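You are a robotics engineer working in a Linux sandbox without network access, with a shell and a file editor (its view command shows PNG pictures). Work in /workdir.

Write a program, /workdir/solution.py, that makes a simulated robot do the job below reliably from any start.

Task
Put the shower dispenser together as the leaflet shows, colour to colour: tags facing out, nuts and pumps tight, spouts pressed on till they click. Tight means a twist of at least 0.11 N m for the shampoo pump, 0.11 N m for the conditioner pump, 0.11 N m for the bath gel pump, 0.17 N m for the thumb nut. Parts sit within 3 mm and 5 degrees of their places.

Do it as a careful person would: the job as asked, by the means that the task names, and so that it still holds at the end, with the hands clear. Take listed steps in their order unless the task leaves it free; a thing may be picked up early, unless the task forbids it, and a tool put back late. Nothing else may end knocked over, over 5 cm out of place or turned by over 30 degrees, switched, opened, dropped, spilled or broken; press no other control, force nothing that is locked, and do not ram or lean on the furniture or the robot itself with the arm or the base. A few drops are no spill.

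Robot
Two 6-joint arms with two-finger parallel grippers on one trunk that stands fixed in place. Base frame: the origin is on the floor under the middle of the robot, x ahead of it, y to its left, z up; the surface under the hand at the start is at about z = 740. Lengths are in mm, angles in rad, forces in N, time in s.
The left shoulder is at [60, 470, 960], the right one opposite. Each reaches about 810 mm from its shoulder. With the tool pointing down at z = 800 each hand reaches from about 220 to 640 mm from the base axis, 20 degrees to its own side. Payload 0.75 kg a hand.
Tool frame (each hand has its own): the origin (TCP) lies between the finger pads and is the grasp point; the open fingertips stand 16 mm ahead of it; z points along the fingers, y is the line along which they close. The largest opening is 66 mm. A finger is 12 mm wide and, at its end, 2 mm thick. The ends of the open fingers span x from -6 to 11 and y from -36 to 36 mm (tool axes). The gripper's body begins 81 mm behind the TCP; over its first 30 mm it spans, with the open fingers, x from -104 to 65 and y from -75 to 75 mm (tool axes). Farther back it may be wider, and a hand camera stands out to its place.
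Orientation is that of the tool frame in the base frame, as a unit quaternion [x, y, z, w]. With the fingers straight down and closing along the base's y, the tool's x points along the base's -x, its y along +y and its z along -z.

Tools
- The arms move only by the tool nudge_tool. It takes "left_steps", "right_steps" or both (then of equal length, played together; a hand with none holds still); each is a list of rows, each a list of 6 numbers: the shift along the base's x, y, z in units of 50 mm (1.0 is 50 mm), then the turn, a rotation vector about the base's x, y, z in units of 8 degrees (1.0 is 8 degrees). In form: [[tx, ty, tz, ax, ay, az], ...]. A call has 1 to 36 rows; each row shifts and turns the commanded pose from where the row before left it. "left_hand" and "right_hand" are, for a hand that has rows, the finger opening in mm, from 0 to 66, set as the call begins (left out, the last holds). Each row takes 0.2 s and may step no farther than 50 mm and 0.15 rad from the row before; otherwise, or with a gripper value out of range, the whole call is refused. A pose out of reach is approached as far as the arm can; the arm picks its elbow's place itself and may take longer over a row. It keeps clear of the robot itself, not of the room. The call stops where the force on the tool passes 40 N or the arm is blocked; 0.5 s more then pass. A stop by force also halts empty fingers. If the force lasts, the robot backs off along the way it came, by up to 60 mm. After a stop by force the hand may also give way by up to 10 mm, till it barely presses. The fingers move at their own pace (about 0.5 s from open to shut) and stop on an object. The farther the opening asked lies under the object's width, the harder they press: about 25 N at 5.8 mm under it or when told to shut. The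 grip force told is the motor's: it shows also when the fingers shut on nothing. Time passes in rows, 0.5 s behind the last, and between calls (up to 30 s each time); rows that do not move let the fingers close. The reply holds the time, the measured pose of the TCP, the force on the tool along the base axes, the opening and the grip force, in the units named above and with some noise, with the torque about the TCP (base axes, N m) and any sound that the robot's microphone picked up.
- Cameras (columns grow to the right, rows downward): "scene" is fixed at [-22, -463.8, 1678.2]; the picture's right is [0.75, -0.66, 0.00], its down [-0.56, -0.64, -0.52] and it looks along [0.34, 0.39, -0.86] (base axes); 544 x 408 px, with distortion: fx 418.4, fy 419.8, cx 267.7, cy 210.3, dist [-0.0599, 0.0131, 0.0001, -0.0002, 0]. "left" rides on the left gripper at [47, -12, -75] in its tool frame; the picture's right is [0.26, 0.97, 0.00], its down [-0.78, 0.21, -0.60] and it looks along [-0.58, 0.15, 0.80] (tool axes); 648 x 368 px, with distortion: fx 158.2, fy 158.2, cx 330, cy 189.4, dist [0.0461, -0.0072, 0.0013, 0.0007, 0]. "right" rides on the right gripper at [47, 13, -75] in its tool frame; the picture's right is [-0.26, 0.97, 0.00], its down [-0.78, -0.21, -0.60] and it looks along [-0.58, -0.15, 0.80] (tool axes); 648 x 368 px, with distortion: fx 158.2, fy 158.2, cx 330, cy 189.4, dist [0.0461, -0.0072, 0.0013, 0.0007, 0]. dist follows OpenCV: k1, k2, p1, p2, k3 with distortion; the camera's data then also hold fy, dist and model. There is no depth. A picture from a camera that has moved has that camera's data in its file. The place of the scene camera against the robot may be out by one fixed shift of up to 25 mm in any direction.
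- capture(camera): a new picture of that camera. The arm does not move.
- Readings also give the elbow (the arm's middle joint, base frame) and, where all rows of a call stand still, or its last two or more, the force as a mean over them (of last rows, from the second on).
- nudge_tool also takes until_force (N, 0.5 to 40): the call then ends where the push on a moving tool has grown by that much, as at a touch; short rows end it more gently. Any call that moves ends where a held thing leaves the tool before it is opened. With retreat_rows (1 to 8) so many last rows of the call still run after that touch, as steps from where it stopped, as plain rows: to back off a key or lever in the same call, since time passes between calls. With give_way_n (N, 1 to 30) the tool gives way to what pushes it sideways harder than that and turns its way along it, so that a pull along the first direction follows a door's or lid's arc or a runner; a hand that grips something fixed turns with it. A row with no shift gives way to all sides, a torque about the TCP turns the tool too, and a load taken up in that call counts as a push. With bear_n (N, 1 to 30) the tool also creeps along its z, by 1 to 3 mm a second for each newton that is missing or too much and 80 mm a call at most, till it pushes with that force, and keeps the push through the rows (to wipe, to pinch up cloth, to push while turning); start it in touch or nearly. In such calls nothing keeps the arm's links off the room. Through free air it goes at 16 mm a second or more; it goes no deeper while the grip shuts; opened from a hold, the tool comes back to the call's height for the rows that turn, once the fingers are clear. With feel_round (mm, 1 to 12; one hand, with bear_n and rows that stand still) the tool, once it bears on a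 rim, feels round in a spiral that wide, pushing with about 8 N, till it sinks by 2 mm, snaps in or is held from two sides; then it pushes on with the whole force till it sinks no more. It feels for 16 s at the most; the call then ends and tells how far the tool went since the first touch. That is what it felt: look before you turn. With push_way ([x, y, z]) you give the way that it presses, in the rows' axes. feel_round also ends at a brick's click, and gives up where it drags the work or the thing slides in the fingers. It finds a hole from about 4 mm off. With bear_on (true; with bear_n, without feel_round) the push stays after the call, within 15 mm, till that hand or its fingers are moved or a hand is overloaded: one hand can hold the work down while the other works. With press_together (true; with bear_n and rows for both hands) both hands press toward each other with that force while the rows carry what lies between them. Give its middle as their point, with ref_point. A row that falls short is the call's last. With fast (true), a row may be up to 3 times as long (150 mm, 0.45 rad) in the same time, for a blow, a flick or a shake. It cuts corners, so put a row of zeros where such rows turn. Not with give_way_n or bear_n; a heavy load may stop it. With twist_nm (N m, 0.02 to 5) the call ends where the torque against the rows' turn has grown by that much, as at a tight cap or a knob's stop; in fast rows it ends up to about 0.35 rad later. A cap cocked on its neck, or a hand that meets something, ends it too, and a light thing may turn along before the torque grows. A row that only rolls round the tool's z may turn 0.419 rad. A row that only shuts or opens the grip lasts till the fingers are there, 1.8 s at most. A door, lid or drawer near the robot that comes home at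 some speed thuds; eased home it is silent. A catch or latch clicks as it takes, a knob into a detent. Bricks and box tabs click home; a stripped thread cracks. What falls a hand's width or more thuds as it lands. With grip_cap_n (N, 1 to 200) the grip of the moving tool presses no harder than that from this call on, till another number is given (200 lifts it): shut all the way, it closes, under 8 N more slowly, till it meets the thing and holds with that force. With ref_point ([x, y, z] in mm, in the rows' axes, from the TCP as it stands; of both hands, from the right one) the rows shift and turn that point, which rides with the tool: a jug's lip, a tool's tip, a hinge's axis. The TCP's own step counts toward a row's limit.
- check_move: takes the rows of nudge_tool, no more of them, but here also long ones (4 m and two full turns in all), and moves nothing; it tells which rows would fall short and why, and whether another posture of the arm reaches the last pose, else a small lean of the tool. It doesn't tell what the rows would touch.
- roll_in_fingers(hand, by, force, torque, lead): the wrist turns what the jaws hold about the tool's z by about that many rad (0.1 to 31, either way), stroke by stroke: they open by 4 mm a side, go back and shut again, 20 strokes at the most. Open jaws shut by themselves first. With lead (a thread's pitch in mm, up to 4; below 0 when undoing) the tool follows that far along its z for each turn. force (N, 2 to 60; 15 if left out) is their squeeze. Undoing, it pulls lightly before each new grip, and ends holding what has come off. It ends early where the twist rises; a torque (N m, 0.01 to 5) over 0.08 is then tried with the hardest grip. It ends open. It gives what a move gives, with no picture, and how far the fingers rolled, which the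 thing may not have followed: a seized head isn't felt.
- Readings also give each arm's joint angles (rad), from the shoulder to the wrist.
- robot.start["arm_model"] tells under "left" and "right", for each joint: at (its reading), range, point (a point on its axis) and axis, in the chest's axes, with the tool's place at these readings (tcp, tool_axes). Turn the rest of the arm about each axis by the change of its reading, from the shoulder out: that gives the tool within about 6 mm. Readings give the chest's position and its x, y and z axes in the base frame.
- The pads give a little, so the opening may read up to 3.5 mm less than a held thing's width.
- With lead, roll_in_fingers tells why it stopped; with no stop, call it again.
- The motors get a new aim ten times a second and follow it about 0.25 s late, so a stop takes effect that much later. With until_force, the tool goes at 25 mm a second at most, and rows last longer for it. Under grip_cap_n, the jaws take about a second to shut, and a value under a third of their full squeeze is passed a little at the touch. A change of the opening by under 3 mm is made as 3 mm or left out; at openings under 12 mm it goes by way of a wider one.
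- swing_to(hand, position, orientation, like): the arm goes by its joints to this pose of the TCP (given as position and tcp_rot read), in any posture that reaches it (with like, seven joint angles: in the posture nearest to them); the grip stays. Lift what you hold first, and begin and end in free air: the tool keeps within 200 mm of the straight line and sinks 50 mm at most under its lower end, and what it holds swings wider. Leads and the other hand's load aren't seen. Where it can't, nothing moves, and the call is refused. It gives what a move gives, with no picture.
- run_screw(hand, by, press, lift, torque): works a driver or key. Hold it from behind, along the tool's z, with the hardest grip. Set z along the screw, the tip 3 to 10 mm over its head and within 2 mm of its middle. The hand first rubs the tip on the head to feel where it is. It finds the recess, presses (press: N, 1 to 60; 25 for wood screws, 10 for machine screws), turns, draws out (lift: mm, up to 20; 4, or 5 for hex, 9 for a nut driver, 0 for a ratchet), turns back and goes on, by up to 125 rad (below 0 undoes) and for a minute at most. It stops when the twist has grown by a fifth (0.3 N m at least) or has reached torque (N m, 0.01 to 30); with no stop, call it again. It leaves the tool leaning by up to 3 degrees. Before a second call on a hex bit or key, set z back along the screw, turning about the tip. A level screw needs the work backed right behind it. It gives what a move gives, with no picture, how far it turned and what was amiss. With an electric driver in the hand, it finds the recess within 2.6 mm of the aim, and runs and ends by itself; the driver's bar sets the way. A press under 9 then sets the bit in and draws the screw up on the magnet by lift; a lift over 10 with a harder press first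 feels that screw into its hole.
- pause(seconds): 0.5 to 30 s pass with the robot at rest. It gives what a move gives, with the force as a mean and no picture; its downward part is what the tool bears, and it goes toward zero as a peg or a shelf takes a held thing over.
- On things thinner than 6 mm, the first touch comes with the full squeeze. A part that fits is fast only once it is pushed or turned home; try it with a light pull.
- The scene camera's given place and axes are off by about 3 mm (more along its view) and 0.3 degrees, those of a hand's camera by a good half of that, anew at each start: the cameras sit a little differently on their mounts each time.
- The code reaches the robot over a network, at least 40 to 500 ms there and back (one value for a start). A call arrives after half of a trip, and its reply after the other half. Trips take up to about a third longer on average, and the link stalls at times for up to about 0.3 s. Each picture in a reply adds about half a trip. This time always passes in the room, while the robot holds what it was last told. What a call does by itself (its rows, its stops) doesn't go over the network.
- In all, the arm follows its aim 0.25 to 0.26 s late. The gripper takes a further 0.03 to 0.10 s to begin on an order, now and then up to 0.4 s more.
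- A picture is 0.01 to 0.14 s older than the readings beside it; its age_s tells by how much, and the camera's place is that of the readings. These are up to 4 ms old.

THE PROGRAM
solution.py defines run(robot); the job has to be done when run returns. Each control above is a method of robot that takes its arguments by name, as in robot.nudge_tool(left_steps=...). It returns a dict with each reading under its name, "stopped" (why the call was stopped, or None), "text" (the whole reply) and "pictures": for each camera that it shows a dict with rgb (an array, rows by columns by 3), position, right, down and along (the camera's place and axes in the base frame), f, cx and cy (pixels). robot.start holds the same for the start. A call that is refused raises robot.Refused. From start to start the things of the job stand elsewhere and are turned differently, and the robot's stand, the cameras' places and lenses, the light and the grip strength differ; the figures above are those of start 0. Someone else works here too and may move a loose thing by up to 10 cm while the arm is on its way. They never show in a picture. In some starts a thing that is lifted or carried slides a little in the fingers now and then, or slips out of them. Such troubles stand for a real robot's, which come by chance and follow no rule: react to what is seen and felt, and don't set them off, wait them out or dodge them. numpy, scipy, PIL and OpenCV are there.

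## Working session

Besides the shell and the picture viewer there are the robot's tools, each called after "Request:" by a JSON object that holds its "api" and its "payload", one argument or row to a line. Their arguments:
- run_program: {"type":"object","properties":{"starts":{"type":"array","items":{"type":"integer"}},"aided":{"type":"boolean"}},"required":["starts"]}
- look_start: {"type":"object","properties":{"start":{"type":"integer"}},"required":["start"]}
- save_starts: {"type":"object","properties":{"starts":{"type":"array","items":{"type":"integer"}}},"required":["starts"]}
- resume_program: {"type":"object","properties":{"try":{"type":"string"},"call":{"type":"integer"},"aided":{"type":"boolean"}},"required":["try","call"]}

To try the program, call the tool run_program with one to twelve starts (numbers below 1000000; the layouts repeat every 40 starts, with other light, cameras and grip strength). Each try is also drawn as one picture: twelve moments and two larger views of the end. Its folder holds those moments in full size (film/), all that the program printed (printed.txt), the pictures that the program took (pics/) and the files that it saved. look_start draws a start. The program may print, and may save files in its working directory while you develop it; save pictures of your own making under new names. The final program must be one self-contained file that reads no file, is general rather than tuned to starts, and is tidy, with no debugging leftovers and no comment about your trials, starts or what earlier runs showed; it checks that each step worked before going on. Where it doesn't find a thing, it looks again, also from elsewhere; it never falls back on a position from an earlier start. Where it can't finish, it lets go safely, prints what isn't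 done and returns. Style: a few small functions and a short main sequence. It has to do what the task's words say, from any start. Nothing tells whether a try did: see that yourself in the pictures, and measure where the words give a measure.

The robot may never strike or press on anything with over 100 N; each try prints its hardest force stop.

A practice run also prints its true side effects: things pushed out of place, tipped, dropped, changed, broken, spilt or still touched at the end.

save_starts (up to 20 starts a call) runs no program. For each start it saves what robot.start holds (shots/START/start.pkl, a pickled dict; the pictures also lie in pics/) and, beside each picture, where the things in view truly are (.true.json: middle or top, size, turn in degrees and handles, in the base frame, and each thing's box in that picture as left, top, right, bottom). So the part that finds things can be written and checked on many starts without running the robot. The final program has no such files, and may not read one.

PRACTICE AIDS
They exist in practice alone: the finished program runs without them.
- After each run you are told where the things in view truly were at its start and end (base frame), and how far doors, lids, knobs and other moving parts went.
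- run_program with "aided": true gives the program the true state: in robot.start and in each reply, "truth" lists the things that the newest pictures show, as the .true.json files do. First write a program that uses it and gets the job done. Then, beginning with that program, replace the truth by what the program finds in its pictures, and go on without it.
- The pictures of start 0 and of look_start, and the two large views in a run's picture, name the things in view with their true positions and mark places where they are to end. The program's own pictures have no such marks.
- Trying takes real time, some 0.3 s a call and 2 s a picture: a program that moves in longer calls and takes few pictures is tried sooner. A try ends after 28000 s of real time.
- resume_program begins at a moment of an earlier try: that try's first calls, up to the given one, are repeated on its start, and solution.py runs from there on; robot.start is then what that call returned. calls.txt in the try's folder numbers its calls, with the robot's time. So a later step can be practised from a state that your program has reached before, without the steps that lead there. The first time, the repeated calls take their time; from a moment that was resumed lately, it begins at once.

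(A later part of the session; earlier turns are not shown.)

```bash
cd /workdir/src; sed -n 1,300p g_job.py
```

```text
from f_bench import *  # DEV
from notes import compare, checkpoint  # DEV

# ---------------------------------------------------------------- close looks


def around(pose, reach):
    x, y = pose[:2, 3]
    return x - reach, x + reach, y - reach, y + reach


def locate(bench, picture, thing):
    """Bring the pose of a loose thing up to date from a close picture; it becomes None if the thing is gone."""
    view, old = bench.view(picture, thing), thing.pose
    fits = [fit_on_table([view], thing, old, 5)]
    if fits[0].share < 0.75:
        found = Finder([picture], [inv(view[1])], around(old, 24)).scan(thing, shift(*-old[:2, 3], -TABLE) @ old, 3)
        fits += [fit_on_table([view], thing, pose, 5) for _, pose in found]
    fit = max(fits, key=Fit.worth)
    note('locate', thing.name, fit.share, fit.count, gap(old, fit.pose) / UNITS, compare(bench, thing, fit.pose))  # DEV
    if fit.share > 0.5:
        thing.last_seen, thing.pose = old, thing.turned_like(fit.pose, old)
    else:
        thing.lose()
        find_things(bench, [picture], [thing], around(old, 130))


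def look_round(bench, thing, spot):
    """Look from low down and from up to three sides for a thing that is still missing."""
    arm = min(bench.arms, key=lambda arm: norm(spot[:3, 3] - SHOULDER[arm.side]))
    way, pictures = bearing(arm, spot[:, 3]), []
    for aside in (0, 0.8, -0.8):
        if thing.pose is None:
            eye = np.r_[spot[:2, 3], TABLE] + apply(turn(2, way + aside), (-60, 0, 175))
            pictures += look_from(bench, stances(arm, eye, way + aside) + stances(arm, eye + 70 * UP, way + aside))
            find_things(bench, pictures, [thing] * (len(pictures) > 1), around(spot, 170))


def search(bench, thing):
    """Look for a thing round where it was last seen, then all over the table, then from lower down, then under the pumps."""
    if thing.last_seen is not None:
        look_round(bench, thing, thing.last_seen)
        if thing.pose is None:
            take_stock(bench)
    for x, y in product((300, 550), (-400, -150, 150, 400)):
        look_round(bench, thing, on_table(x, y, 0))
    for pump, spot in [(part, part.pose) for part in bench.loose_parts() if isinstance(part, Pump)]:
        if thing.pose is None and isinstance(thing, Nut):
            with suppress(OutOfReach):
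                move_aside(bench, pump)
                look_round(bench, thing, spot)
    if thing.pose is None:
        raise Trouble(f"the {thing.name} is not to be seen")


def ink(picture, pose, low, high):
    """How dark the darkest line is between two heights on the front of a tag at a pose in the camera's frame."""
    face = np.stack(np.meshgrid(np.arange(-14, 15), -2, np.arange(low - 7, high + 8), indexing="ij"), -1)[:, 0]
    rows = sample(picture.rgb, picture.pixels(apply(pose, face))).mean(0) + 7
    light, colour = np.log(rows.sum(1)), np.ptp(rows, axis=1) / rows.max(1)
    bare = light * (colour > 0.65 * np.median(colour))
    return max(min(bare[k - 7:k].max(), bare[k:k + 8].max()) - light[k] for k in range(7, len(light) - 7))


def read_tag(bench, tag):
    """Find out which face of a tag bears the print, looking first at the likelier one, and flip its pose to suit."""
    front = np.array([-1, 0, 0]) if tag.last_seen is None else -tag.pose[:3, 1]
    tag.pose = max((tag.pose @ spin for spin in spins(2)), key=lambda pose: -pose[:3, 1] @ (front + 2 * UP))
    for side in (-1, 1):
        for picture in look_at(bench, apply(tag.pose, tag.model.centre), side * tag.pose[:3, 1]):
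            locate(bench, picture, tag)
            if tag.pose is None:
                return
            frame, lying = inv(bench.calibration.camera(picture)), abs(tag.pose[2, 1]) > 0.7
            facing = [tag.pose @ flip for flip in tag.flips if inv(frame @ tag.pose @ flip)[1, 3] < 0]
            pose = max(facing, key=lambda pose: pose[2, 2] * (not lying) + ink(picture, frame @ pose, 25, 29) - ink(picture, frame @ pose, 5, 9))
            note('ink', side, ink(picture, frame @ pose, 14, 22))  # DEV
            printed = ink(picture, frame @ pose, 14, 22) > 0.045
            if printed or lying:
                tag.pose = pose if printed else pose @ turn(2, np.pi)
                return


def study_grip(bench, arm, turned=0.07):
    """Measure how the held thing sits in the fingers, in which a spout may have turned by that angle; gives the picture."""
    picture, thing, hand = arm.look(), arm.held, inv(bench.calibration.mount(arm))
    old = arm.in_hand  # DEV
    if isinstance(thing, (Nut, Spout)):
        spread = [2, 0.4, 0.7, 0.03, 0] if isinstance(thing, Nut) else [2, 0.4, 2, 0.15, turned]
        arm.in_hand = fit_by_contrast(picture, hand, thing.model, arm.in_hand, spread)
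    else:
        arm.in_hand = fit_by_edges((picture, hand, bench.view(picture)[2]), thing, arm.in_hand)
    note('in hand', thing.name, six_of(inv(PADS) @ arm.in_hand @ inv(old) @ PADS) / UNITS)  # DEV
    picture.screens.append((thing.model, hand @ arm.in_hand))
    return picture


def check_seat(bench, part):
    """Make sure by a picture that a part sits where it has been put."""
    def seated(picture):
        watch_holder(bench, picture)
        view = bench.view(picture, part)
        spread = np.array([1.5, 1.5, 1, 0.02, 0.02, 0.04]) * (1 + part.thread / 6)
        fit = max((Fit([view], part.model, shift(z=z) @ part.pose, spread) for z in {0, part.thread}), key=Fit.worth)
        miss = six_of(inv(part.pose) @ part.turned_like(fit.pose, part.pose))
        note('seat', part.name, fit.share, fit.count, miss / UNITS, compare(bench, part, part.pose))  # DEV
        return fit.share > 0.4 and norm(miss[:3]) < 4.5 + 1.3 * part.thread and norm(miss[3:]) < (6 + part.thread) * DEG

    if not any(seated(arm.look()) for arm in bench.arms if not arm.parked):
        normals = -bench.holder.pose[:3, 1], UP, bench.holder.pose[:3, 1]
        if not any(seated(picture) for normal in normals for picture in look_at(bench, apply(part.pose, part.model.points[0]), normal)):
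            part.lose()
            raise Trouble(f"the {part.name} does not sit right")


# ---------------------------------------------------------------- handling


def above(hold):
    return hold.arm.joints(shift(*hold.way) @ hold.pose @ hold.grip)


def choose(bench, thing, plan):
    """The first of the ways to move a thing, as plan(room, holds) gives them, for which the arm finds its routes."""
    room = bench.room(thing)
    holds = [Hold(0, arm, inv(arm.in_hand), arm.opening + 1.5) for arm in bench.arms if arm.held is thing]
    options = list(plan(room, holds or list(takes(room, all_holds(bench.arms, thing), thing, thing.pose))))
    for tries, put in product((0, 400), options):
        arm, start = put.arm, put.arm.q if holds else above(put.then)
        if route(room, arm, start, above(put), put.width, thing, inv(put.grip), tries):
            if holds or route(bench.room(), arm, arm.q, start, min(66, put.width + WIDE), tries=tries):
                note('chose', thing.name, arm.side, put.cost, put.width, put.pose[:3, 3], leaning(put.pose @ put.grip) / 1.2 / DEG, tries)  # DEV
                return put
    raise OutOfReach(f"no hand can move the {thing.name}")


def approach(bench, thing, plan):
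    """Bring a hand over a thing till a close picture shows it there; gives how to take it and where to put it."""
    for _ in range(5):
        if thing.pose is None:
            search(bench, thing)
        if isinstance(thing, Tag):
            read_tag(bench, thing)
        elif take_cost(bench.arms, bench.room(thing).poses, thing) > AWKWARD:
            for picture in look_at(bench, apply(thing.pose, thing.model.centre), UP):
                locate(bench, picture, thing)
        if thing.pose is None:
            continue
        lay_bare(bench, thing)
        put = choose(bench, thing, plan)
        travel(bench, put.arm, above(put.then), min(66, put.width + WIDE))
        locate(bench, put.arm.look(), thing)
        for hold in takes(bench.room(thing), [put.then], thing, thing.pose) if thing.pose is not None else ():
            if norm(gap(hold.pose @ hold.grip, put.then.pose @ put.grip) * [1, 1, 1, 50, 50, 50]) < 12:
                return hold, put
    raise Trouble(f"the {thing.name} does not stay where it is seen")


def grasp(hold):
    arm, tool = hold.arm, hold.pose @ hold.grip
    arm.go(shift(*hold.way * 0.7) @ tool)
    arm.go(shift(*unit(hold.way) * 3) @ tool, 15)
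    arm.settle(tool, 1.0)
    arm.jaws(0)
    note('grasp', hold.width, arm.opening, arm.grip, six_of(inv(tool) @ arm.tool()) / UNITS)  # DEV
    if not max(0.8, hold.width - 4.5) < arm.opening < hold.width + 3:
        raise Trouble("the fingers did not shut as they should")


def pick_up(bench, thing, hold):
    arm = hold.arm
    grasp(hold)
    x, _, z = (inv(arm.tool()) @ hold.pose @ hold.grip)[:3, 3]
    arm.hold(thing, shift(x, 0, z) @ inv(hold.grip))
    thing.pose = None
    arm.go(shift(*hold.way) @ hold.pose @ hold.grip, 12)
    study_grip(bench, arm, 0.15)


def height_over(arm, tool):
    return (arm.tool() @ PADS - tool @ PADS)[2, 3]


def sink(arm, tool, floor):
    """Lower the held part step by step, till it is down to a height over a pose or sinks no more; gives its height."""
    before, height = np.inf, height_over(arm, tool)
    while floor < height < before - 1:
        arm.go(shift(z=height - 3) @ tool, 3, 2)
        before, height = height, height_over(arm, tool)
    note('sink', gap(tool, arm.tool()) / UNITS)  # DEV
    return height


def gauge(arm, tool, ledge):
    """Touch the stud with the nut off its middle; gives the tool pose that this shows to be right.

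    A nut that touches much too soon has slid away from the camera, which a picture hardly shows.
    """
    beside = shift(*6 * tool[:2, 1]) @ tool
    arm.go(shift(z=ledge + 9) @ beside, 15)
    arm.settle(shift(z=ledge + 8) @ beside)
    arm.go(shift(z=ledge + 2) @ beside, 3, 0)
    early = sink(arm, beside, ledge - 9) - ledge
    if abs(early) > 8:
        raise Trouble(f"the {arm.held.name} does not meet its stud")
    arm.go(shift(z=ledge + early + 7) @ beside, 5)
    sight = unit((tool @ arm.in_hand - tool @ arm.mount)[:3, 3])
    return shift(*sight[:2] * max(0, early - 1.5) / min(sight[2], -0.7), early) @ tool


def pass_ledge(arm, tool, ledge):
    """Lower the held part into an opening, feeling round for it if the part catches."""
    part, floor = arm.held, max(0, ledge - 30)
    arm.go(shift(z=ledge + 6) @ tool, 15)
    arm.settle(shift(z=ledge + 5.5) @ tool, 0.7)
    arm.go(shift(z=ledge - 2) @ tool, 3, 0)
    height = sink(arm, tool, floor - 5)
    for size, rock in ((0.7, 0), (1, 0.7), (1.3, 2.5), (0.7, 1.5), (1.7, 0), (0, 0)):
        if not -4 < height < ledge + 15:
            break
        if height < floor + part.proud and (floor or norm(gap(tool, arm.tool())[:2]) < 7):
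            return
        if size:
            arm.rake(shift(z=height_over(arm, tool) - 0.5) @ tool, size * part.feel, rock / part.model.corners[:, 0].max())
            dropped = height_over(arm, tool) < height - 1.5
            note('raked', size, gap(tool, arm.tool()) / UNITS)  # DEV
            height = sink(arm, shift(*gap(tool, arm.tool())[:2] * dropped) @ tool, floor - 5)
    if not (isinstance(part, Pump) and -4 < height < ledge + 7 < 20):
        raise Trouble(f"the {part.name} does not go in")


def press_home(bench, arm, goal):
    """Turn a spout to the front and press till it clicks; from then on it must not be twisted, or its pump comes loose."""
    for _ in range(3):
        pose = arm.tool() @ arm.in_hand
        angle = gap(pose, goal)[5]
        note('yaw', angle / DEG, compare(bench, arm.held, pose))  # DEV
        if abs(angle) < 1.2 * DEG:
            break
        arm.go(pose @ turn(2, angle) @ inv(arm.in_hand), 5, 1.5)
        study_grip(bench, arm, 0.02)
    tool = shift(z=-2) @ arm.tool()
    for push in (9, 13, 17, 22, 28):
        if "snap" not in arm.sounds:
            arm.follow(arm.path([tool] * 2), -push * UP)
            note('press', push, gap(tool, arm.tool()) / UNITS, arm.reply[arm.side + '_wrist_force'], arm.sounds)  # DEV
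    arm.relax()
    if "snap" not in arm.sounds:
        raise Trouble(f"the {arm.held.name} does not click")


def release(arm):
    thing, rise = arm.held, way_up(arm.held, arm.tool() @ arm.in_hand, inv(arm.in_hand))
    thing.pose = arm.tool() @ arm.in_hand
    arm.hold(None)
    arm.jaws(min(66, arm.opening + 1.5 + NARROW))
    arm.go(shift(*rise) @ arm.tool(), 15)


def put_in(bench, arm, goal):
    """Put the held part on the holder and let go of it once it is down."""
    part, seat = arm.held, inv(bench.calibration.holder()) @ goal
    travel(bench, arm, arm.joints(shift(*way_up(part, goal, inv(arm.in_hand), part.ledges)) @ goal @ inv(arm.in_hand)))
    check_holder(bench, study_grip(bench, arm))
    note('hover', compare(bench, part, arm.tool() @ arm.in_hand))  # DEV
    goal, arm.sounds = bench.calibration.holder() @ seat, ""
    arm.tries += 1
    for ledge in part.ledges:
        tool = goal @ inv(arm.in_hand)
        pass_ledge(arm, gauge(arm, tool, ledge) if isinstance(part, Nut) else tool, ledge)
        study_grip(bench, arm, 0.035)
        note('passed', tilt_of(arm.tool() @ arm.in_hand) / DEG, compare(bench, part, arm.tool() @ arm.in_hand))  # DEV
        if tilt_of(arm.tool() @ arm.in_hand) > 16 * DEG:
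            raise Trouble(f"the {part.name} has tipped over in the fingers")
    if isinstance(part, Spout):
        press_home(bench, arm, goal)
    part.seat, part.turned = seat, 0.0
    release(arm)
    note('placed', compare(bench, part, bench.calibration.holder() @ seat))  # DEV


def put_down(bench, arm, spot):
    """Set the held thing down on the table."""
    tool = shift(z=-SET_DOWN) @ spot @ inv(arm.in_hand)
    travel(bench, arm, arm.joints(shift(*way_up(arm.held, spot, inv(arm.in_hand))) @ tool))
    arm.go(shift(z=7) @ tool, 15)
    arm.go(shift(z=-2) @ tool, 3, 2)
    note('set down', gap(tool, arm.tool()) / UNITS)  # DEV
    release(arm)


def stroke(arm, axis, grip, first, last, part, slowly):
    """Grip a part anew and turn it, fast while it is far from the thread's end; tells whether the twist stopped it."""
    arm.swing(axis, grip, arm.angle_round(axis, grip, first, last), first, 0.4)
    arm.settle(axis @ turn(2, first) @ grip, 1.8)
    arm.jaws(0)
    if abs(arm.opening + 1 - part.hold[1]) > 3.5:
        part.missed += 1
        if part.missed % 2 == 0:
            part.lose()
```

```bash
cd /workdir/src; sed -n 300,580p g_job.py
```

```text
            part.lose()
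        raise Moved(f"the {part.name} is not between the fingers")
    span, step = (0.9, 0.04) if slowly else (first - last, 0.4) if part.turned + first - last < part.whole_turn() - 1.2 else (5, 0.14)
    try:
        arm.swing(shift(z=-1.5) @ axis, grip, first, max(last, first - span), step, twist_nm=part.twists[slowly])
    except Stopped:
        if "torque" not in arm.reply["stopped"]:
            raise
    turned, tight = first - arm.angle_round(axis, grip, first, last), bool(arm.reply["stopped"])
    note('stroke', turned, tight, arm.opening, gap(axis @ turn(2, first - turned) @ grip, arm.tool())[:5] / UNITS[:5], arm.reply[arm.side + '_moment'], arm.sounds)  # DEV
    part.turned += max(turned, 0.1)
    arm.jaws(part.hold[1] + NARROW)
    return tight


def screw_tight(bench, part):
    """Run a part down its thread till the twist grows, then tighten it slowly."""
    worth, *choice = best_stroke(bench.room(part), bench.arms, part, bench.calibration.holder() @ part.place)
    if not worth:
        raise OutOfReach(f"no hand can turn the {part.name}")
    arm, grip, first, last = choice
    note('screw', arm.side, leaning(grip) / 1.2 / DEG, first - last)  # DEV
    travel(bench, arm, arm.joints(shift(z=40) @ bench.calibration.holder() @ part.place @ turn(2, first) @ grip), part.hold[1] + NARROW)
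    check_holder(bench, arm.look())
    arm.go(shift(z=part.thread) @ bench.calibration.holder() @ part.place @ turn(2, first) @ grip, 12)
    strokes = stops = 0
    while stops < 2 or stops < 5 and part.turned < part.whole_turn() - 2:
        part.seat = shift(z=0.6 * part.thread * max(0, 1 - part.turned / part.whole_turn())) @ part.place
        tight = stroke(arm, bench.calibration.holder() @ part.seat, grip, first, last, part, stops > 0)
        strokes, stops = strokes + 1, (stops + 1) * tight
        if part.turned > 1.3 * part.whole_turn() + 8:
            part.turned = 0.0
            raise Trouble(f"the {part.name} does not get tight")
        if strokes % 3 == 0:
            check_holder(bench, arm.look(), 1.5)
    note('screwed', part.turned / 2 / np.pi, compare(bench, part, bench.calibration.holder() @ part.place))  # DEV
    part.seat = part.place
    arm.go(shift(z=45) @ arm.tool(), 15)


def fetch(bench, part, plan):
    """Get a part into a hand; gives where to put it."""
    if any(arm.held is part for arm in bench.arms):
        return choose(bench, part, plan)
    hold, put = approach(bench, part, plan)
    pick_up(bench, part, hold)
    return put


def bring(bench, part):
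    """Take a part to its place on the holder: by way of the table if it is far, or would not go in as it is held."""
    def goal():
        return bench.calibration.holder() @ part.place @ shift(z=part.thread)

    if any(arm.held is part and arm.tries > (not isinstance(part, Nut)) for arm in bench.arms):
        with suppress(OutOfReach):
            move_aside(bench, part)
    for _ in range(4):
        put = fetch(bench, part, lambda room, holds: transfers(room, bench.arms, holds, part, goal()))
        if norm(gap(put.pose, goal())[:3]) < 1:
            return put_in(bench, put.arm, put.pose)
        put_down(bench, put.arm, put.pose)
    raise Trouble(f"the {part.name} cannot be brought to its place")


# ---------------------------------------------------------------- making room


def move_aside(bench, part, way=()):
    """Put a part where it is easy to take and not in the holder's way."""
    def plan(room, holds):
        later = Room(room.poses + [(Dispenser, pose) for pose in (bench.holder.pose, *way[::-3])], room.edge)
        return set_downs(later, holds, part, usual_holds(bench.arms, part), (380, 0.8 * SHOULDER[holds[0].arm.side][1])) if holds else []

    put = fetch(bench, part, plan)
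    put_down(bench, put.arm, put.pose)


def drag(bench, thing, hold, way):
    """Slide the holder or the pump stand over the table, pulling as hard as it takes."""
    arm, pull = hold.arm, np.zeros(3)
    note('drag', thing.name, arm.side, hold.grip[:3, 3], gap(way[0], way[-1]) / UNITS)  # DEV
    travel(bench, arm, above(hold), min(66, hold.width + WIDE))
    if thing is bench.holder:
        check_holder(bench, arm.look())
    grasp(hold)
    for pose in way[1:] + way[-1:] * 4:
        if norm(gap(arm.tool(), way[-1] @ hold.grip)[:2]) > 4:
            arm.follow(arm.path(line(arm.tool(), pose @ hold.grip, 6)), pull)
            pull += 0.12 * gap(arm.tool(), pose @ hold.grip)[:3] * [1, 1, 0]
            pull *= min(1, 14 / norm(pull))
            note('pull', pull, gap(arm.tool(), pose @ hold.grip) / UNITS)  # DEV
    arm.relax()
    arm.hold(thing, inv(hold.grip))
    release(arm)
    if thing is bench.holder:
        bench.calibration.loosen_holder(0, thing.pose)
        find_holder_again(bench)


def pull_holder(bench, hold, way):
    for part in in_the_way(bench.loose_parts(), way):
        move_aside(bench, part, way)
    drag(bench, bench.holder, hold, way)


def blockers(bench, part):
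    """The things that have to make way before a part can be taken."""
    others = sorted(bench.known(part), key=lambda thing: (isinstance(thing, (Holder, PumpStand)), norm(gap(thing.pose, part.pose)[:2])))[::-1]
    if take_cost(bench.arms, bench.room(part).poses, part) < AWKWARD:
        return []
    movable = [thing for thing in others if isinstance(thing, PumpStand) or thing in bench.loose_parts() or (thing,) == bench.built()]
    stay, found = [(thing, thing.pose) for thing in others if thing not in movable], []
    limit = max(AWKWARD, take_cost(bench.arms, stay, part) + 6)
    for thing in movable:
        if norm(gap(thing.pose, part.pose)[:2]) > 300 or take_cost(bench.arms, [*stay, (thing, thing.pose)], part) < limit:
            stay.append((thing, thing.pose))
        else:
            found.append(thing)
    return found[::-1]


def clear_away(bench, thing, part):
    """Move a thing that keeps the hands from a part."""
    if thing is bench.stand:
        thing.first_pose = thing.pose if thing.first_pose is None else thing.first_pose
        for _, hold, way in stand_shifts(bench.room(), bench.arms, thing, part)[:1]:
            drag(bench, thing, hold, way)
    elif thing is bench.holder:
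        fixed = [(other, other.pose) for other in bench.known() if isinstance(other, Fixture)]
        options = islice(pulls(bench.room(), bench.arms, thing, bench.loose_parts()), 40)
        options = [(cost + take_cost(bench.arms, [*fixed, (thing, way[-1])], part), hold, way) for cost, hold, way in options if not in_the_way([part], way)]
        for _, hold, way in sorted(options, key=itemgetter(0))[:1]:
            pull_holder(bench, hold, way)
    else:
        move_aside(bench, thing)


def lay_bare(bench, part):
    """Move away whatever keeps the hands from a part, as far as that can be done."""
    bench.waiting.append(part)
    for thing in blockers(bench, part):
        note('blocked', part.name, 'by', thing.name)  # DEV
        if thing not in bench.waiting:
            with suppress(OutOfReach):
                clear_away(bench, thing, part)
    bench.waiting.pop()


def draw_near(bench, parts):
    """Draw the holder to where the places of some parts are within easy reach."""
    for _ in range(4):
        best = next(pulls(bench.room(), bench.arms, bench.holder, parts), [np.inf])
        note('remoteness', remoteness(bench.holder.pose, parts), best[0])  # DEV
        if best[0] > remoteness(bench.holder.pose, parts):
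            return
        pull_holder(bench, *best[1:])


def make_room(bench):
    """Draw the holder within easy reach, and fetch the parts that lie on it or that it would hide once it is full."""
    if bench.built() != (bench.holder,): return  # DEV
    draw_near(bench, bench.loose_parts())
    for part in bench.loose_parts():
        later = [(thing, thing.pose) for thing in bench.known() if isinstance(thing, Fixture) and not isinstance(thing, PumpStand)]
        hidden = isinstance(part, (Nut, Pump, Spout)) and take_cost(bench.arms, [*later, (Dispenser, bench.holder.pose)], part) > AWKWARD
        if hidden or in_the_way([part], [bench.holder.pose]):
            note('early', part.name, hidden)  # DEV
            with suppress(OutOfReach):
                move_aside(bench, part)


def put_stand_back(bench):
    stand, first = bench.stand, bench.stand.first_pose
    if first is not None and norm(gap(stand.pose, first)[:2]) > 38:
        near = [pose for pose in line(stand.pose, first, 8) if norm(gap(pose, first)[:2]) < 36]
        for hold, way in slides(bench.room(), bench.arms, stand, near[::-1]):
            return drag(bench, stand, hold, way)
        raise OutOfReach("no hand can put the pump stand back")


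# ---------------------------------------------------------------- the job


def back_off(bench):
    """After a trouble: note what has left the fingers, and take the working hand out, upward or along the fingers."""
    for arm in bench.arms:
        if not arm.parked:
            if arm.held is not None and ("left the tool" in str(arm.reply["stopped"]) or arm.opening < max(0.8, arm.held_width - 8)):
                arm.held.last_seen = arm.tool() @ arm.in_hand
                arm.hold(None)
            if arm.held is None:
                arm.jaws(min(66, arm.opening + NARROW))
            room, tool = bench.room(), arm.tool()
            rise = (45 if arm.held is None else max(arm.held.ledges) + 25) - max(0, tool[2, 3] - TABLE - 150)
            paths = [arm.path([shift(*way * k) @ tool for k in np.arange(0, max(1, rise), 8)]) for way in (UP, 0.2 * UP - tool[:3, 2])]
            free = [min(room.clearance(arm, q, arm.opening) for q in path[len(path) // 2:]) for path in paths]
            arm.follow(paths[int(free[0] < min(2, free[1]))])


def recover(bench, part=None):
    """After a trouble, get back to where work on a part can begin anew."""
    bench.waiting.clear()
    back_off(bench)
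    if isinstance(bench.trouble, Moved):
        find_holder_again(bench)
    for arm in bench.arms:
        if arm.held not in (None, part):
            move_aside(bench, arm.held)
    if isinstance(bench.trouble, OutOfReach) and part in bench.known():
        with suppress(OutOfReach):
            draw_near(bench, [part])
    if isinstance(bench.trouble, OutOfReach) and part in bench.loose_parts():
        for other in [other for other in bench.loose_parts() if other is not part and abs(other.pose[1, 3]) < 180][:2]:
            with suppress(OutOfReach):
                move_aside(bench, other)
        part.lose()
    bench.trouble = None


def persist(bench, work, *what, attempts=8):
    """Do a piece of work, and after a trouble try it again from where things stand."""
    for _ in range(attempts):
        try:
            if bench.trouble:
                recover(bench, *what)
            return work(bench, *what)
        except Trouble as trouble:
            note('TROUBLE', trouble)  # DEV
            bench.trouble = trouble
            checkpoint(bench, None)  # DEV
    raise bench.trouble


def install(bench, part):
    if part.seat is None:
        bring(bench, part)
    if not isinstance(part, (Nut, Spout)):
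        check_seat(bench, part)
    if part.thread:
        screw_tight(bench, part)
    part.done = True


def next_part(bench, step):
    """Of a step's parts that are left, one that lies free and belongs farthest from the hand on its side."""
    def urgency(part):
        if part.pose is None:
            return 0
        shoulder = SHOULDER["left" if part.pose[1, 3] > 0 else "right"]
        return norm((bench.holder.pose @ part.place)[:3, 3] - shoulder) - 200 * covered(bench.room(part).poses, part)
    return max((part for part in step if not part.done), key=urgency, default=None)


def assemble(bench):
    checkpoint(bench, bench.holder)  # DEV
    with suppress(Trouble):
        for part in chain(*bench.steps):
            if part.pose is None:
                persist(bench, search, part, attempts=2)
    with suppress(Trouble):
        persist(bench, make_room)
    for step in bench.steps:
        while part := next_part(bench, step):
            checkpoint(bench, part)  # DEV
            persist(bench, install, part)


def run(robot):
    bench = Bench(robot)
    try:
        persist(bench, get_bearings, attempts=3)
        assemble(bench)
    except Trouble as trouble:
        print(f"Stopped: {trouble}. Not done:", ", ".join(part.name for part in chain(*bench.steps) if not part.done))
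    for tidy_up in (put_stand_back, park):
        try:
            persist(bench, tidy_up)
        except Trouble as trouble:
            print(f"Not tidied up: {trouble}.")
```

```bash
cd /workdir/src; cat f_bench.py
```

```text
from e_plan import *  # DEV

# ---------------------------------------------------------------- what is where

PRODUCT = {"green": "shampoo", "pink": "conditioner", "yellow": "bath gel"}
MIDDLE_OF_TABLE, NEAR_SIDE = (180, 750, -400, 400), (100, 450, -600, 600)
HOLDER_VIEWS = ((50, 15, 0, 0), (30, 10, 55, 0), (90, 30, 45, 45), (70, 30, 0, 0), (30, 10, -55, 0), (90, 30, -45, -45))
TABLE_VIEWS = ((270, 130), (420, 130), (560, 150), (570, 450), (420, 450), (260, 450))


class Bench:
    """The two arms and all that is known of the things on the table."""

    def __init__(self, robot):
        def three(kind, y, z):
            return [kind(f"{PRODUCT[colour]} {kind.__name__.lower()}", shift(x, y, z), colour) for colour, x in BAY.items()]
        self.robot, self.calibration, self.waiting, self.edge, self.trouble = robot, Calibration(), [], 0.0, None
        self.arms = [Arm(robot, side, self.calibration) for side in SHOULDER]
        self.holder, self.plate = Holder("holder", np.eye(4)), Plate("lock plate", shift(0, ROW, 121.5))
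        self.stand, self.plate_rest = PumpStand("pump stand"), PlateRest("plate rest")
        tags, refills, pumps, spouts = three(Tag, CLIP, 8), three(Refill, ROW, 8), three(Pump, ROW, 132), three(Spout, ROW, 158)
        nuts = [Nut("thumb nut", shift(x, ROW, 127.5)) for x in (-POST, POST)]
        self.steps = [tags, refills, [self.plate], nuts, pumps, spouts]
        self.things = [self.holder, Leaflet("leaflet"), Roll("roll"), self.stand, self.plate, self.plate_rest,
                       TagStand("tag stand"), *refills, *pumps, *spouts, *tags, *nuts]

    def known(self, *but):
        """The things whose poses are known; those that sit on the holder go with it."""
        for thing in self.things:
            if thing.seat is not None:
                thing.pose = self.calibration.holder() @ thing.seat
        return [thing for thing in self.things if thing.pose is not None and thing not in but]

    def built(self):
        return self.holder, *(thing for thing in self.things if thing.done)

    def room(self, *but):
        return Room([(thing, thing.pose) for thing in self.known(*but)], self.edge)

    def loose_parts(self):
        return [thing for thing in self.known() if thing.place is not None and thing.seat is None]

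    def view(self, picture, *but):
        """A picture as a view of the base frame, with all that may hide a thing in it."""
        frame = inv(self.calibration.camera(picture))
        return picture, frame, picture.screens + [(thing.model, frame @ thing.pose) for thing in self.known(*but)]


def move(bench, arm, q, opening=None):
    """Take an arm, with what it holds, to some joint readings."""
    paths = (route(bench.room(), arm, arm.q, q, opening or arm.opening, arm.held, arm.in_hand, tries) for tries in (0, 2000) if q is not None)
    path = next(filter(None, paths), None)
    if path is None:
        raise Trouble(f"the {arm.side} arm finds no clear way")
    arm.parked = False
    arm.follow(path, opening=opening if arm.held is None else None)


def park(bench, but=None):
    for arm in bench.arms:
        if not arm.parked and arm is not but:
            move(bench, arm, home(arm))
            arm.parked = True


def travel(bench, arm, q, opening=None):
    """Move an arm once the other has made way."""
    park(bench, arm)
    move(bench, arm, q, opening)


def bearing(arm, point):
    return np.arctan2(*(point[:2] - SHOULDER[arm.side][:2])[::-1])


def look_from(bench, places, opening=14):
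    """A picture from the first of some (arm, tool pose) that can be got to: a list of one, or of none."""
    room = bench.room()
    for arm, tool in places:
        if room.strain(arm, tool, opening, -10 * UP) < 4.5 and route(room, arm, arm.q, arm.joints(tool), opening, arm.held, arm.in_hand):
            travel(bench, arm, arm.joints(tool), opening)
            return [arm.look()]
    return []


def stances(arm, spot, yaw, lean=0, aside=0.0):
    """Poses of a hand at a spot, leaning out more and more."""
    return [(arm, shift(*spot) @ tool_down(yaw, lean * DEG, bearing(arm, spot) + aside)) for lean in range(lean, 66, 8)]


def look_at(bench, point, normal):
    """A close picture of a point, from the side that a normal tells."""
    def cost(place):
        arm, tool = place
        sight = point - apply(tool, arm.mount[:3, 3])
        return norm(sight) / 40 + leaning(tool) + arm.parked + norm(point - SHOULDER[arm.side]) / 100 - 12 * min(-unit(sight) @ normal, 0.65) - sight[0] / 200
    places = [(arm, shift(*point) @ tool_down(yaw * DEG, lean * DEG, bearing(arm, point)) @ shift(0.66 * far, 0, -far))
              for arm, far, yaw, lean in product(bench.arms, (65, 110, 170), range(0, 360, 20), (0, 15, 30, 45, 60))]
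    return look_from(bench, sorted(places, key=cost), 66)


@lru_cache(1)
def joined(things):
    """One model of the holder and the parts on it."""
    return Model([(material, apply(thing.place, corners)) for thing in things for material, corners in thing.model.pieces], 2.5)


def fit_holder(bench, view, guesses, reaches=(10, 8, 6, 4, 3, 2)):
    """The holder's pose in the camera's frame, from the best of some guesses in the base frame."""
    picture, frame, screens = view
    fits = [Fit([(picture, np.eye(4), screens)], joined(bench.built()), frame @ guess, [10] * 3 + [0.06] * 3, reaches) for guess in guesses]
    return max(fits, key=Fit.worth)


def sight_holder(bench, picture, camera):
    """Where one picture shows the holder: a list of one pose, or of none.

    It looks much the same one bay to either side, so that is tried too.
    """
    found, view = Finder([picture], [camera], MIDDLE_OF_TABLE).scan(bench.holder, np.eye(4), 2), (picture, inv(camera), None)
    guesses = [pose @ spin @ shift(y=y) for (_, pose), spin, y in product(found, spins(2), (-12, 0, 12))]
    if bench.holder.seat is not None:
        guesses += [bench.calibration.holder() @ shift(x, y) for x, y in product((-22, 0, 22), repeat=2)]
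    fit = fit_holder(bench, view, guesses)
    fit = fit_holder(bench, view, [camera @ fit.pose @ shift(x) for x in BAY.values()])
    note('sight holder', fit.share, fit.count, six_of(camera @ fit.pose) / UNITS)  # DEV
    return [camera @ fit.pose] if fit.share > 0.6 and fit.count > 80 else []


def watch_holder(bench, picture, anywhere=False):
    """Refine the calibration by a picture of the holder. Tells whether it was there; None if too little of it is in view."""
    calibration, view = bench.calibration, bench.view(picture, *bench.built())
    guesses = sight_holder(bench, picture, calibration.camera(picture)) if anywhere else [calibration.holder()]
    if not guesses:
        return False
    fit = fit_holder(bench, view, guesses, (6, 4, 3, 2))
    if fit.share < 0.68:
        wide = fit_holder(bench, view, guesses + [guesses[0] @ shift(*12 * spin[:2, 0]) for spin in spins(4)])
        fit = wide if wide.worth() > max(0.48, fit.worth() + 0.1) else fit
    if fit.worth() < 0.4:
        note('holder unseen', fit.share, fit.count, fit.shown)  # DEV
        return False if fit.shown > 100 and fit.share < 0.33 else None
    calibration.loosen_joints(picture.arm.side)
    calibration.learn(lambda x: inv(calibration.camera(picture, x)) @ calibration.holder(x), fit)
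    return True


def find_holder_again(bench):
    """Look where the holder has got to."""
    for normal in (UP, *-np.eye(3)[:2], np.eye(3)[1]):
        for picture in look_at(bench, apply(bench.calibration.holder(), (0, -40, 130)), normal):
            bench.calibration.loosen_holder(20)
            if watch_holder(bench, picture, True) or watch_holder(bench, picture):
                return
    raise Trouble("the holder is not to be seen")


def check_holder(bench, picture, crept=0.5):
    before = bench.calibration.holder()
    bench.calibration.loosen_holder(crept)
    if watch_holder(bench, picture) is False or norm(gap(before, bench.calibration.holder())[:2]) > 15:
        raise Moved("the holder is not where it was")


def watch_fingers(bench, picture):
    """Refine the camera's place on the hand by how it shows the fingers."""
    def expected(x=None):
        return inv(bench.calibration.mount(picture.arm, x))
    model = picture.screens[0][0]
    bench.calibration.learn(expected, Fit([(picture, np.eye(4), [])], model, expected(), [1.5] * 3 + [0.003] * 3, (10, 6, 4, 3, 2)))
    picture.screens = [(model, expected())]


def calibrate(bench, arm):
    """Look at the holder from several sides, to learn where the hand truly is."""
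    good = 0
    for back, lean, yaw, aside in HOLDER_VIEWS * 2:
        centre = bench.calibration.holder()[:3, 3]
        way, beyond = bearing(arm, centre), max(0, norm((centre - SHOULDER[arm.side])[:2]) - 670)
        spot = centre + apply(turn(2, way) @ shift(-beyond) @ turn(2, aside * DEG), (-back, 0, 200))
        for picture in look_from(bench, stances(arm, spot, way + yaw * DEG, lean, aside * DEG), 66 if good % 3 else 30):
            watch_fingers(bench, picture)
            good += bool(good and watch_holder(bench, picture) or watch_holder(bench, picture, True))
        if good == len(HOLDER_VIEWS):
            return
    if good < 3:
        raise Trouble(f"the {arm.side} camera does not show the holder")


def table_views(bench, arm):
    out = np.sign(SHOULDER[arm.side][1])
    for x, y in TABLE_VIEWS:
        yield from look_from(bench, stances(arm, np.array([x, y * out, 980]), -15 * DEG * out))


def find_holder(bench, picture):
    """Find roughly where the holder stands, by the scene camera's picture or else by the hands' cameras."""
    for view in chain([picture], *(table_views(bench, arm) for arm in bench.arms)):
        for pose in sight_holder(bench, view, view.given):
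            bench.holder.seat = np.eye(4)
            return bench.calibration.loosen_holder(30, pose)
    raise Trouble("the holder is not to be seen")


def find_things(bench, pictures, things, area):
    """Look for some things in pictures: first the plain cases, lying the usual way, then the others."""
    finder = Finder(pictures, [bench.calibration.camera(picture) for picture in pictures], area)
    for thing in bench.known():
        finder.rule_out(thing)
    for (least, ways), thing in product([(0.62, 1), (0.44, None)] + [(0.25, None)] * (len(pictures) > 2), things):
        if thing.pose is None and least < 0.4 and thing.last_seen is not None and thing.model.material[0] in BAY:
            thing.pose = finder.find_propped(thing, bench.known())
        if thing.pose is None:
            thing.pose = finder.find(thing, thing.rests[:ways], bench.known(), least)
            if thing.pose is not None:
                note('found', thing.name, finder.last, six_of(thing.pose) / UNITS)  # DEV
                finder.rule_out(thing)


def take_stock(bench):
    """Look over the whole table for everything that is not on the holder."""
    pictures = [picture for arm in bench.arms[::-1] for picture in table_views(bench, arm)]
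    loose = [thing for thing in bench.things if thing.seat is None and thing is not bench.plate_rest]
    for thing in loose:
        thing.pose = thing.pose if isinstance(thing, Fixture) else None
    bench.edge = Finder(pictures, list(map(bench.calibration.camera, pictures)), NEAR_SIDE).table_edge()
    note('edge', bench.edge)  # DEV
    find_things(bench, pictures, loose, (bench.edge - 15, 920, -635, 650))


def get_bearings(bench):
    park(bench)
    find_holder(bench, Picture(bench.robot.capture(camera="scene")["pictures"]["scene"]))
    for arm in bench.arms:
        calibrate(bench, arm)
    take_stock(bench)
    if bench.plate.pose is not None:
        bench.plate_rest.pose = bench.plate.pose @ inv(Plate.rests[0])
```

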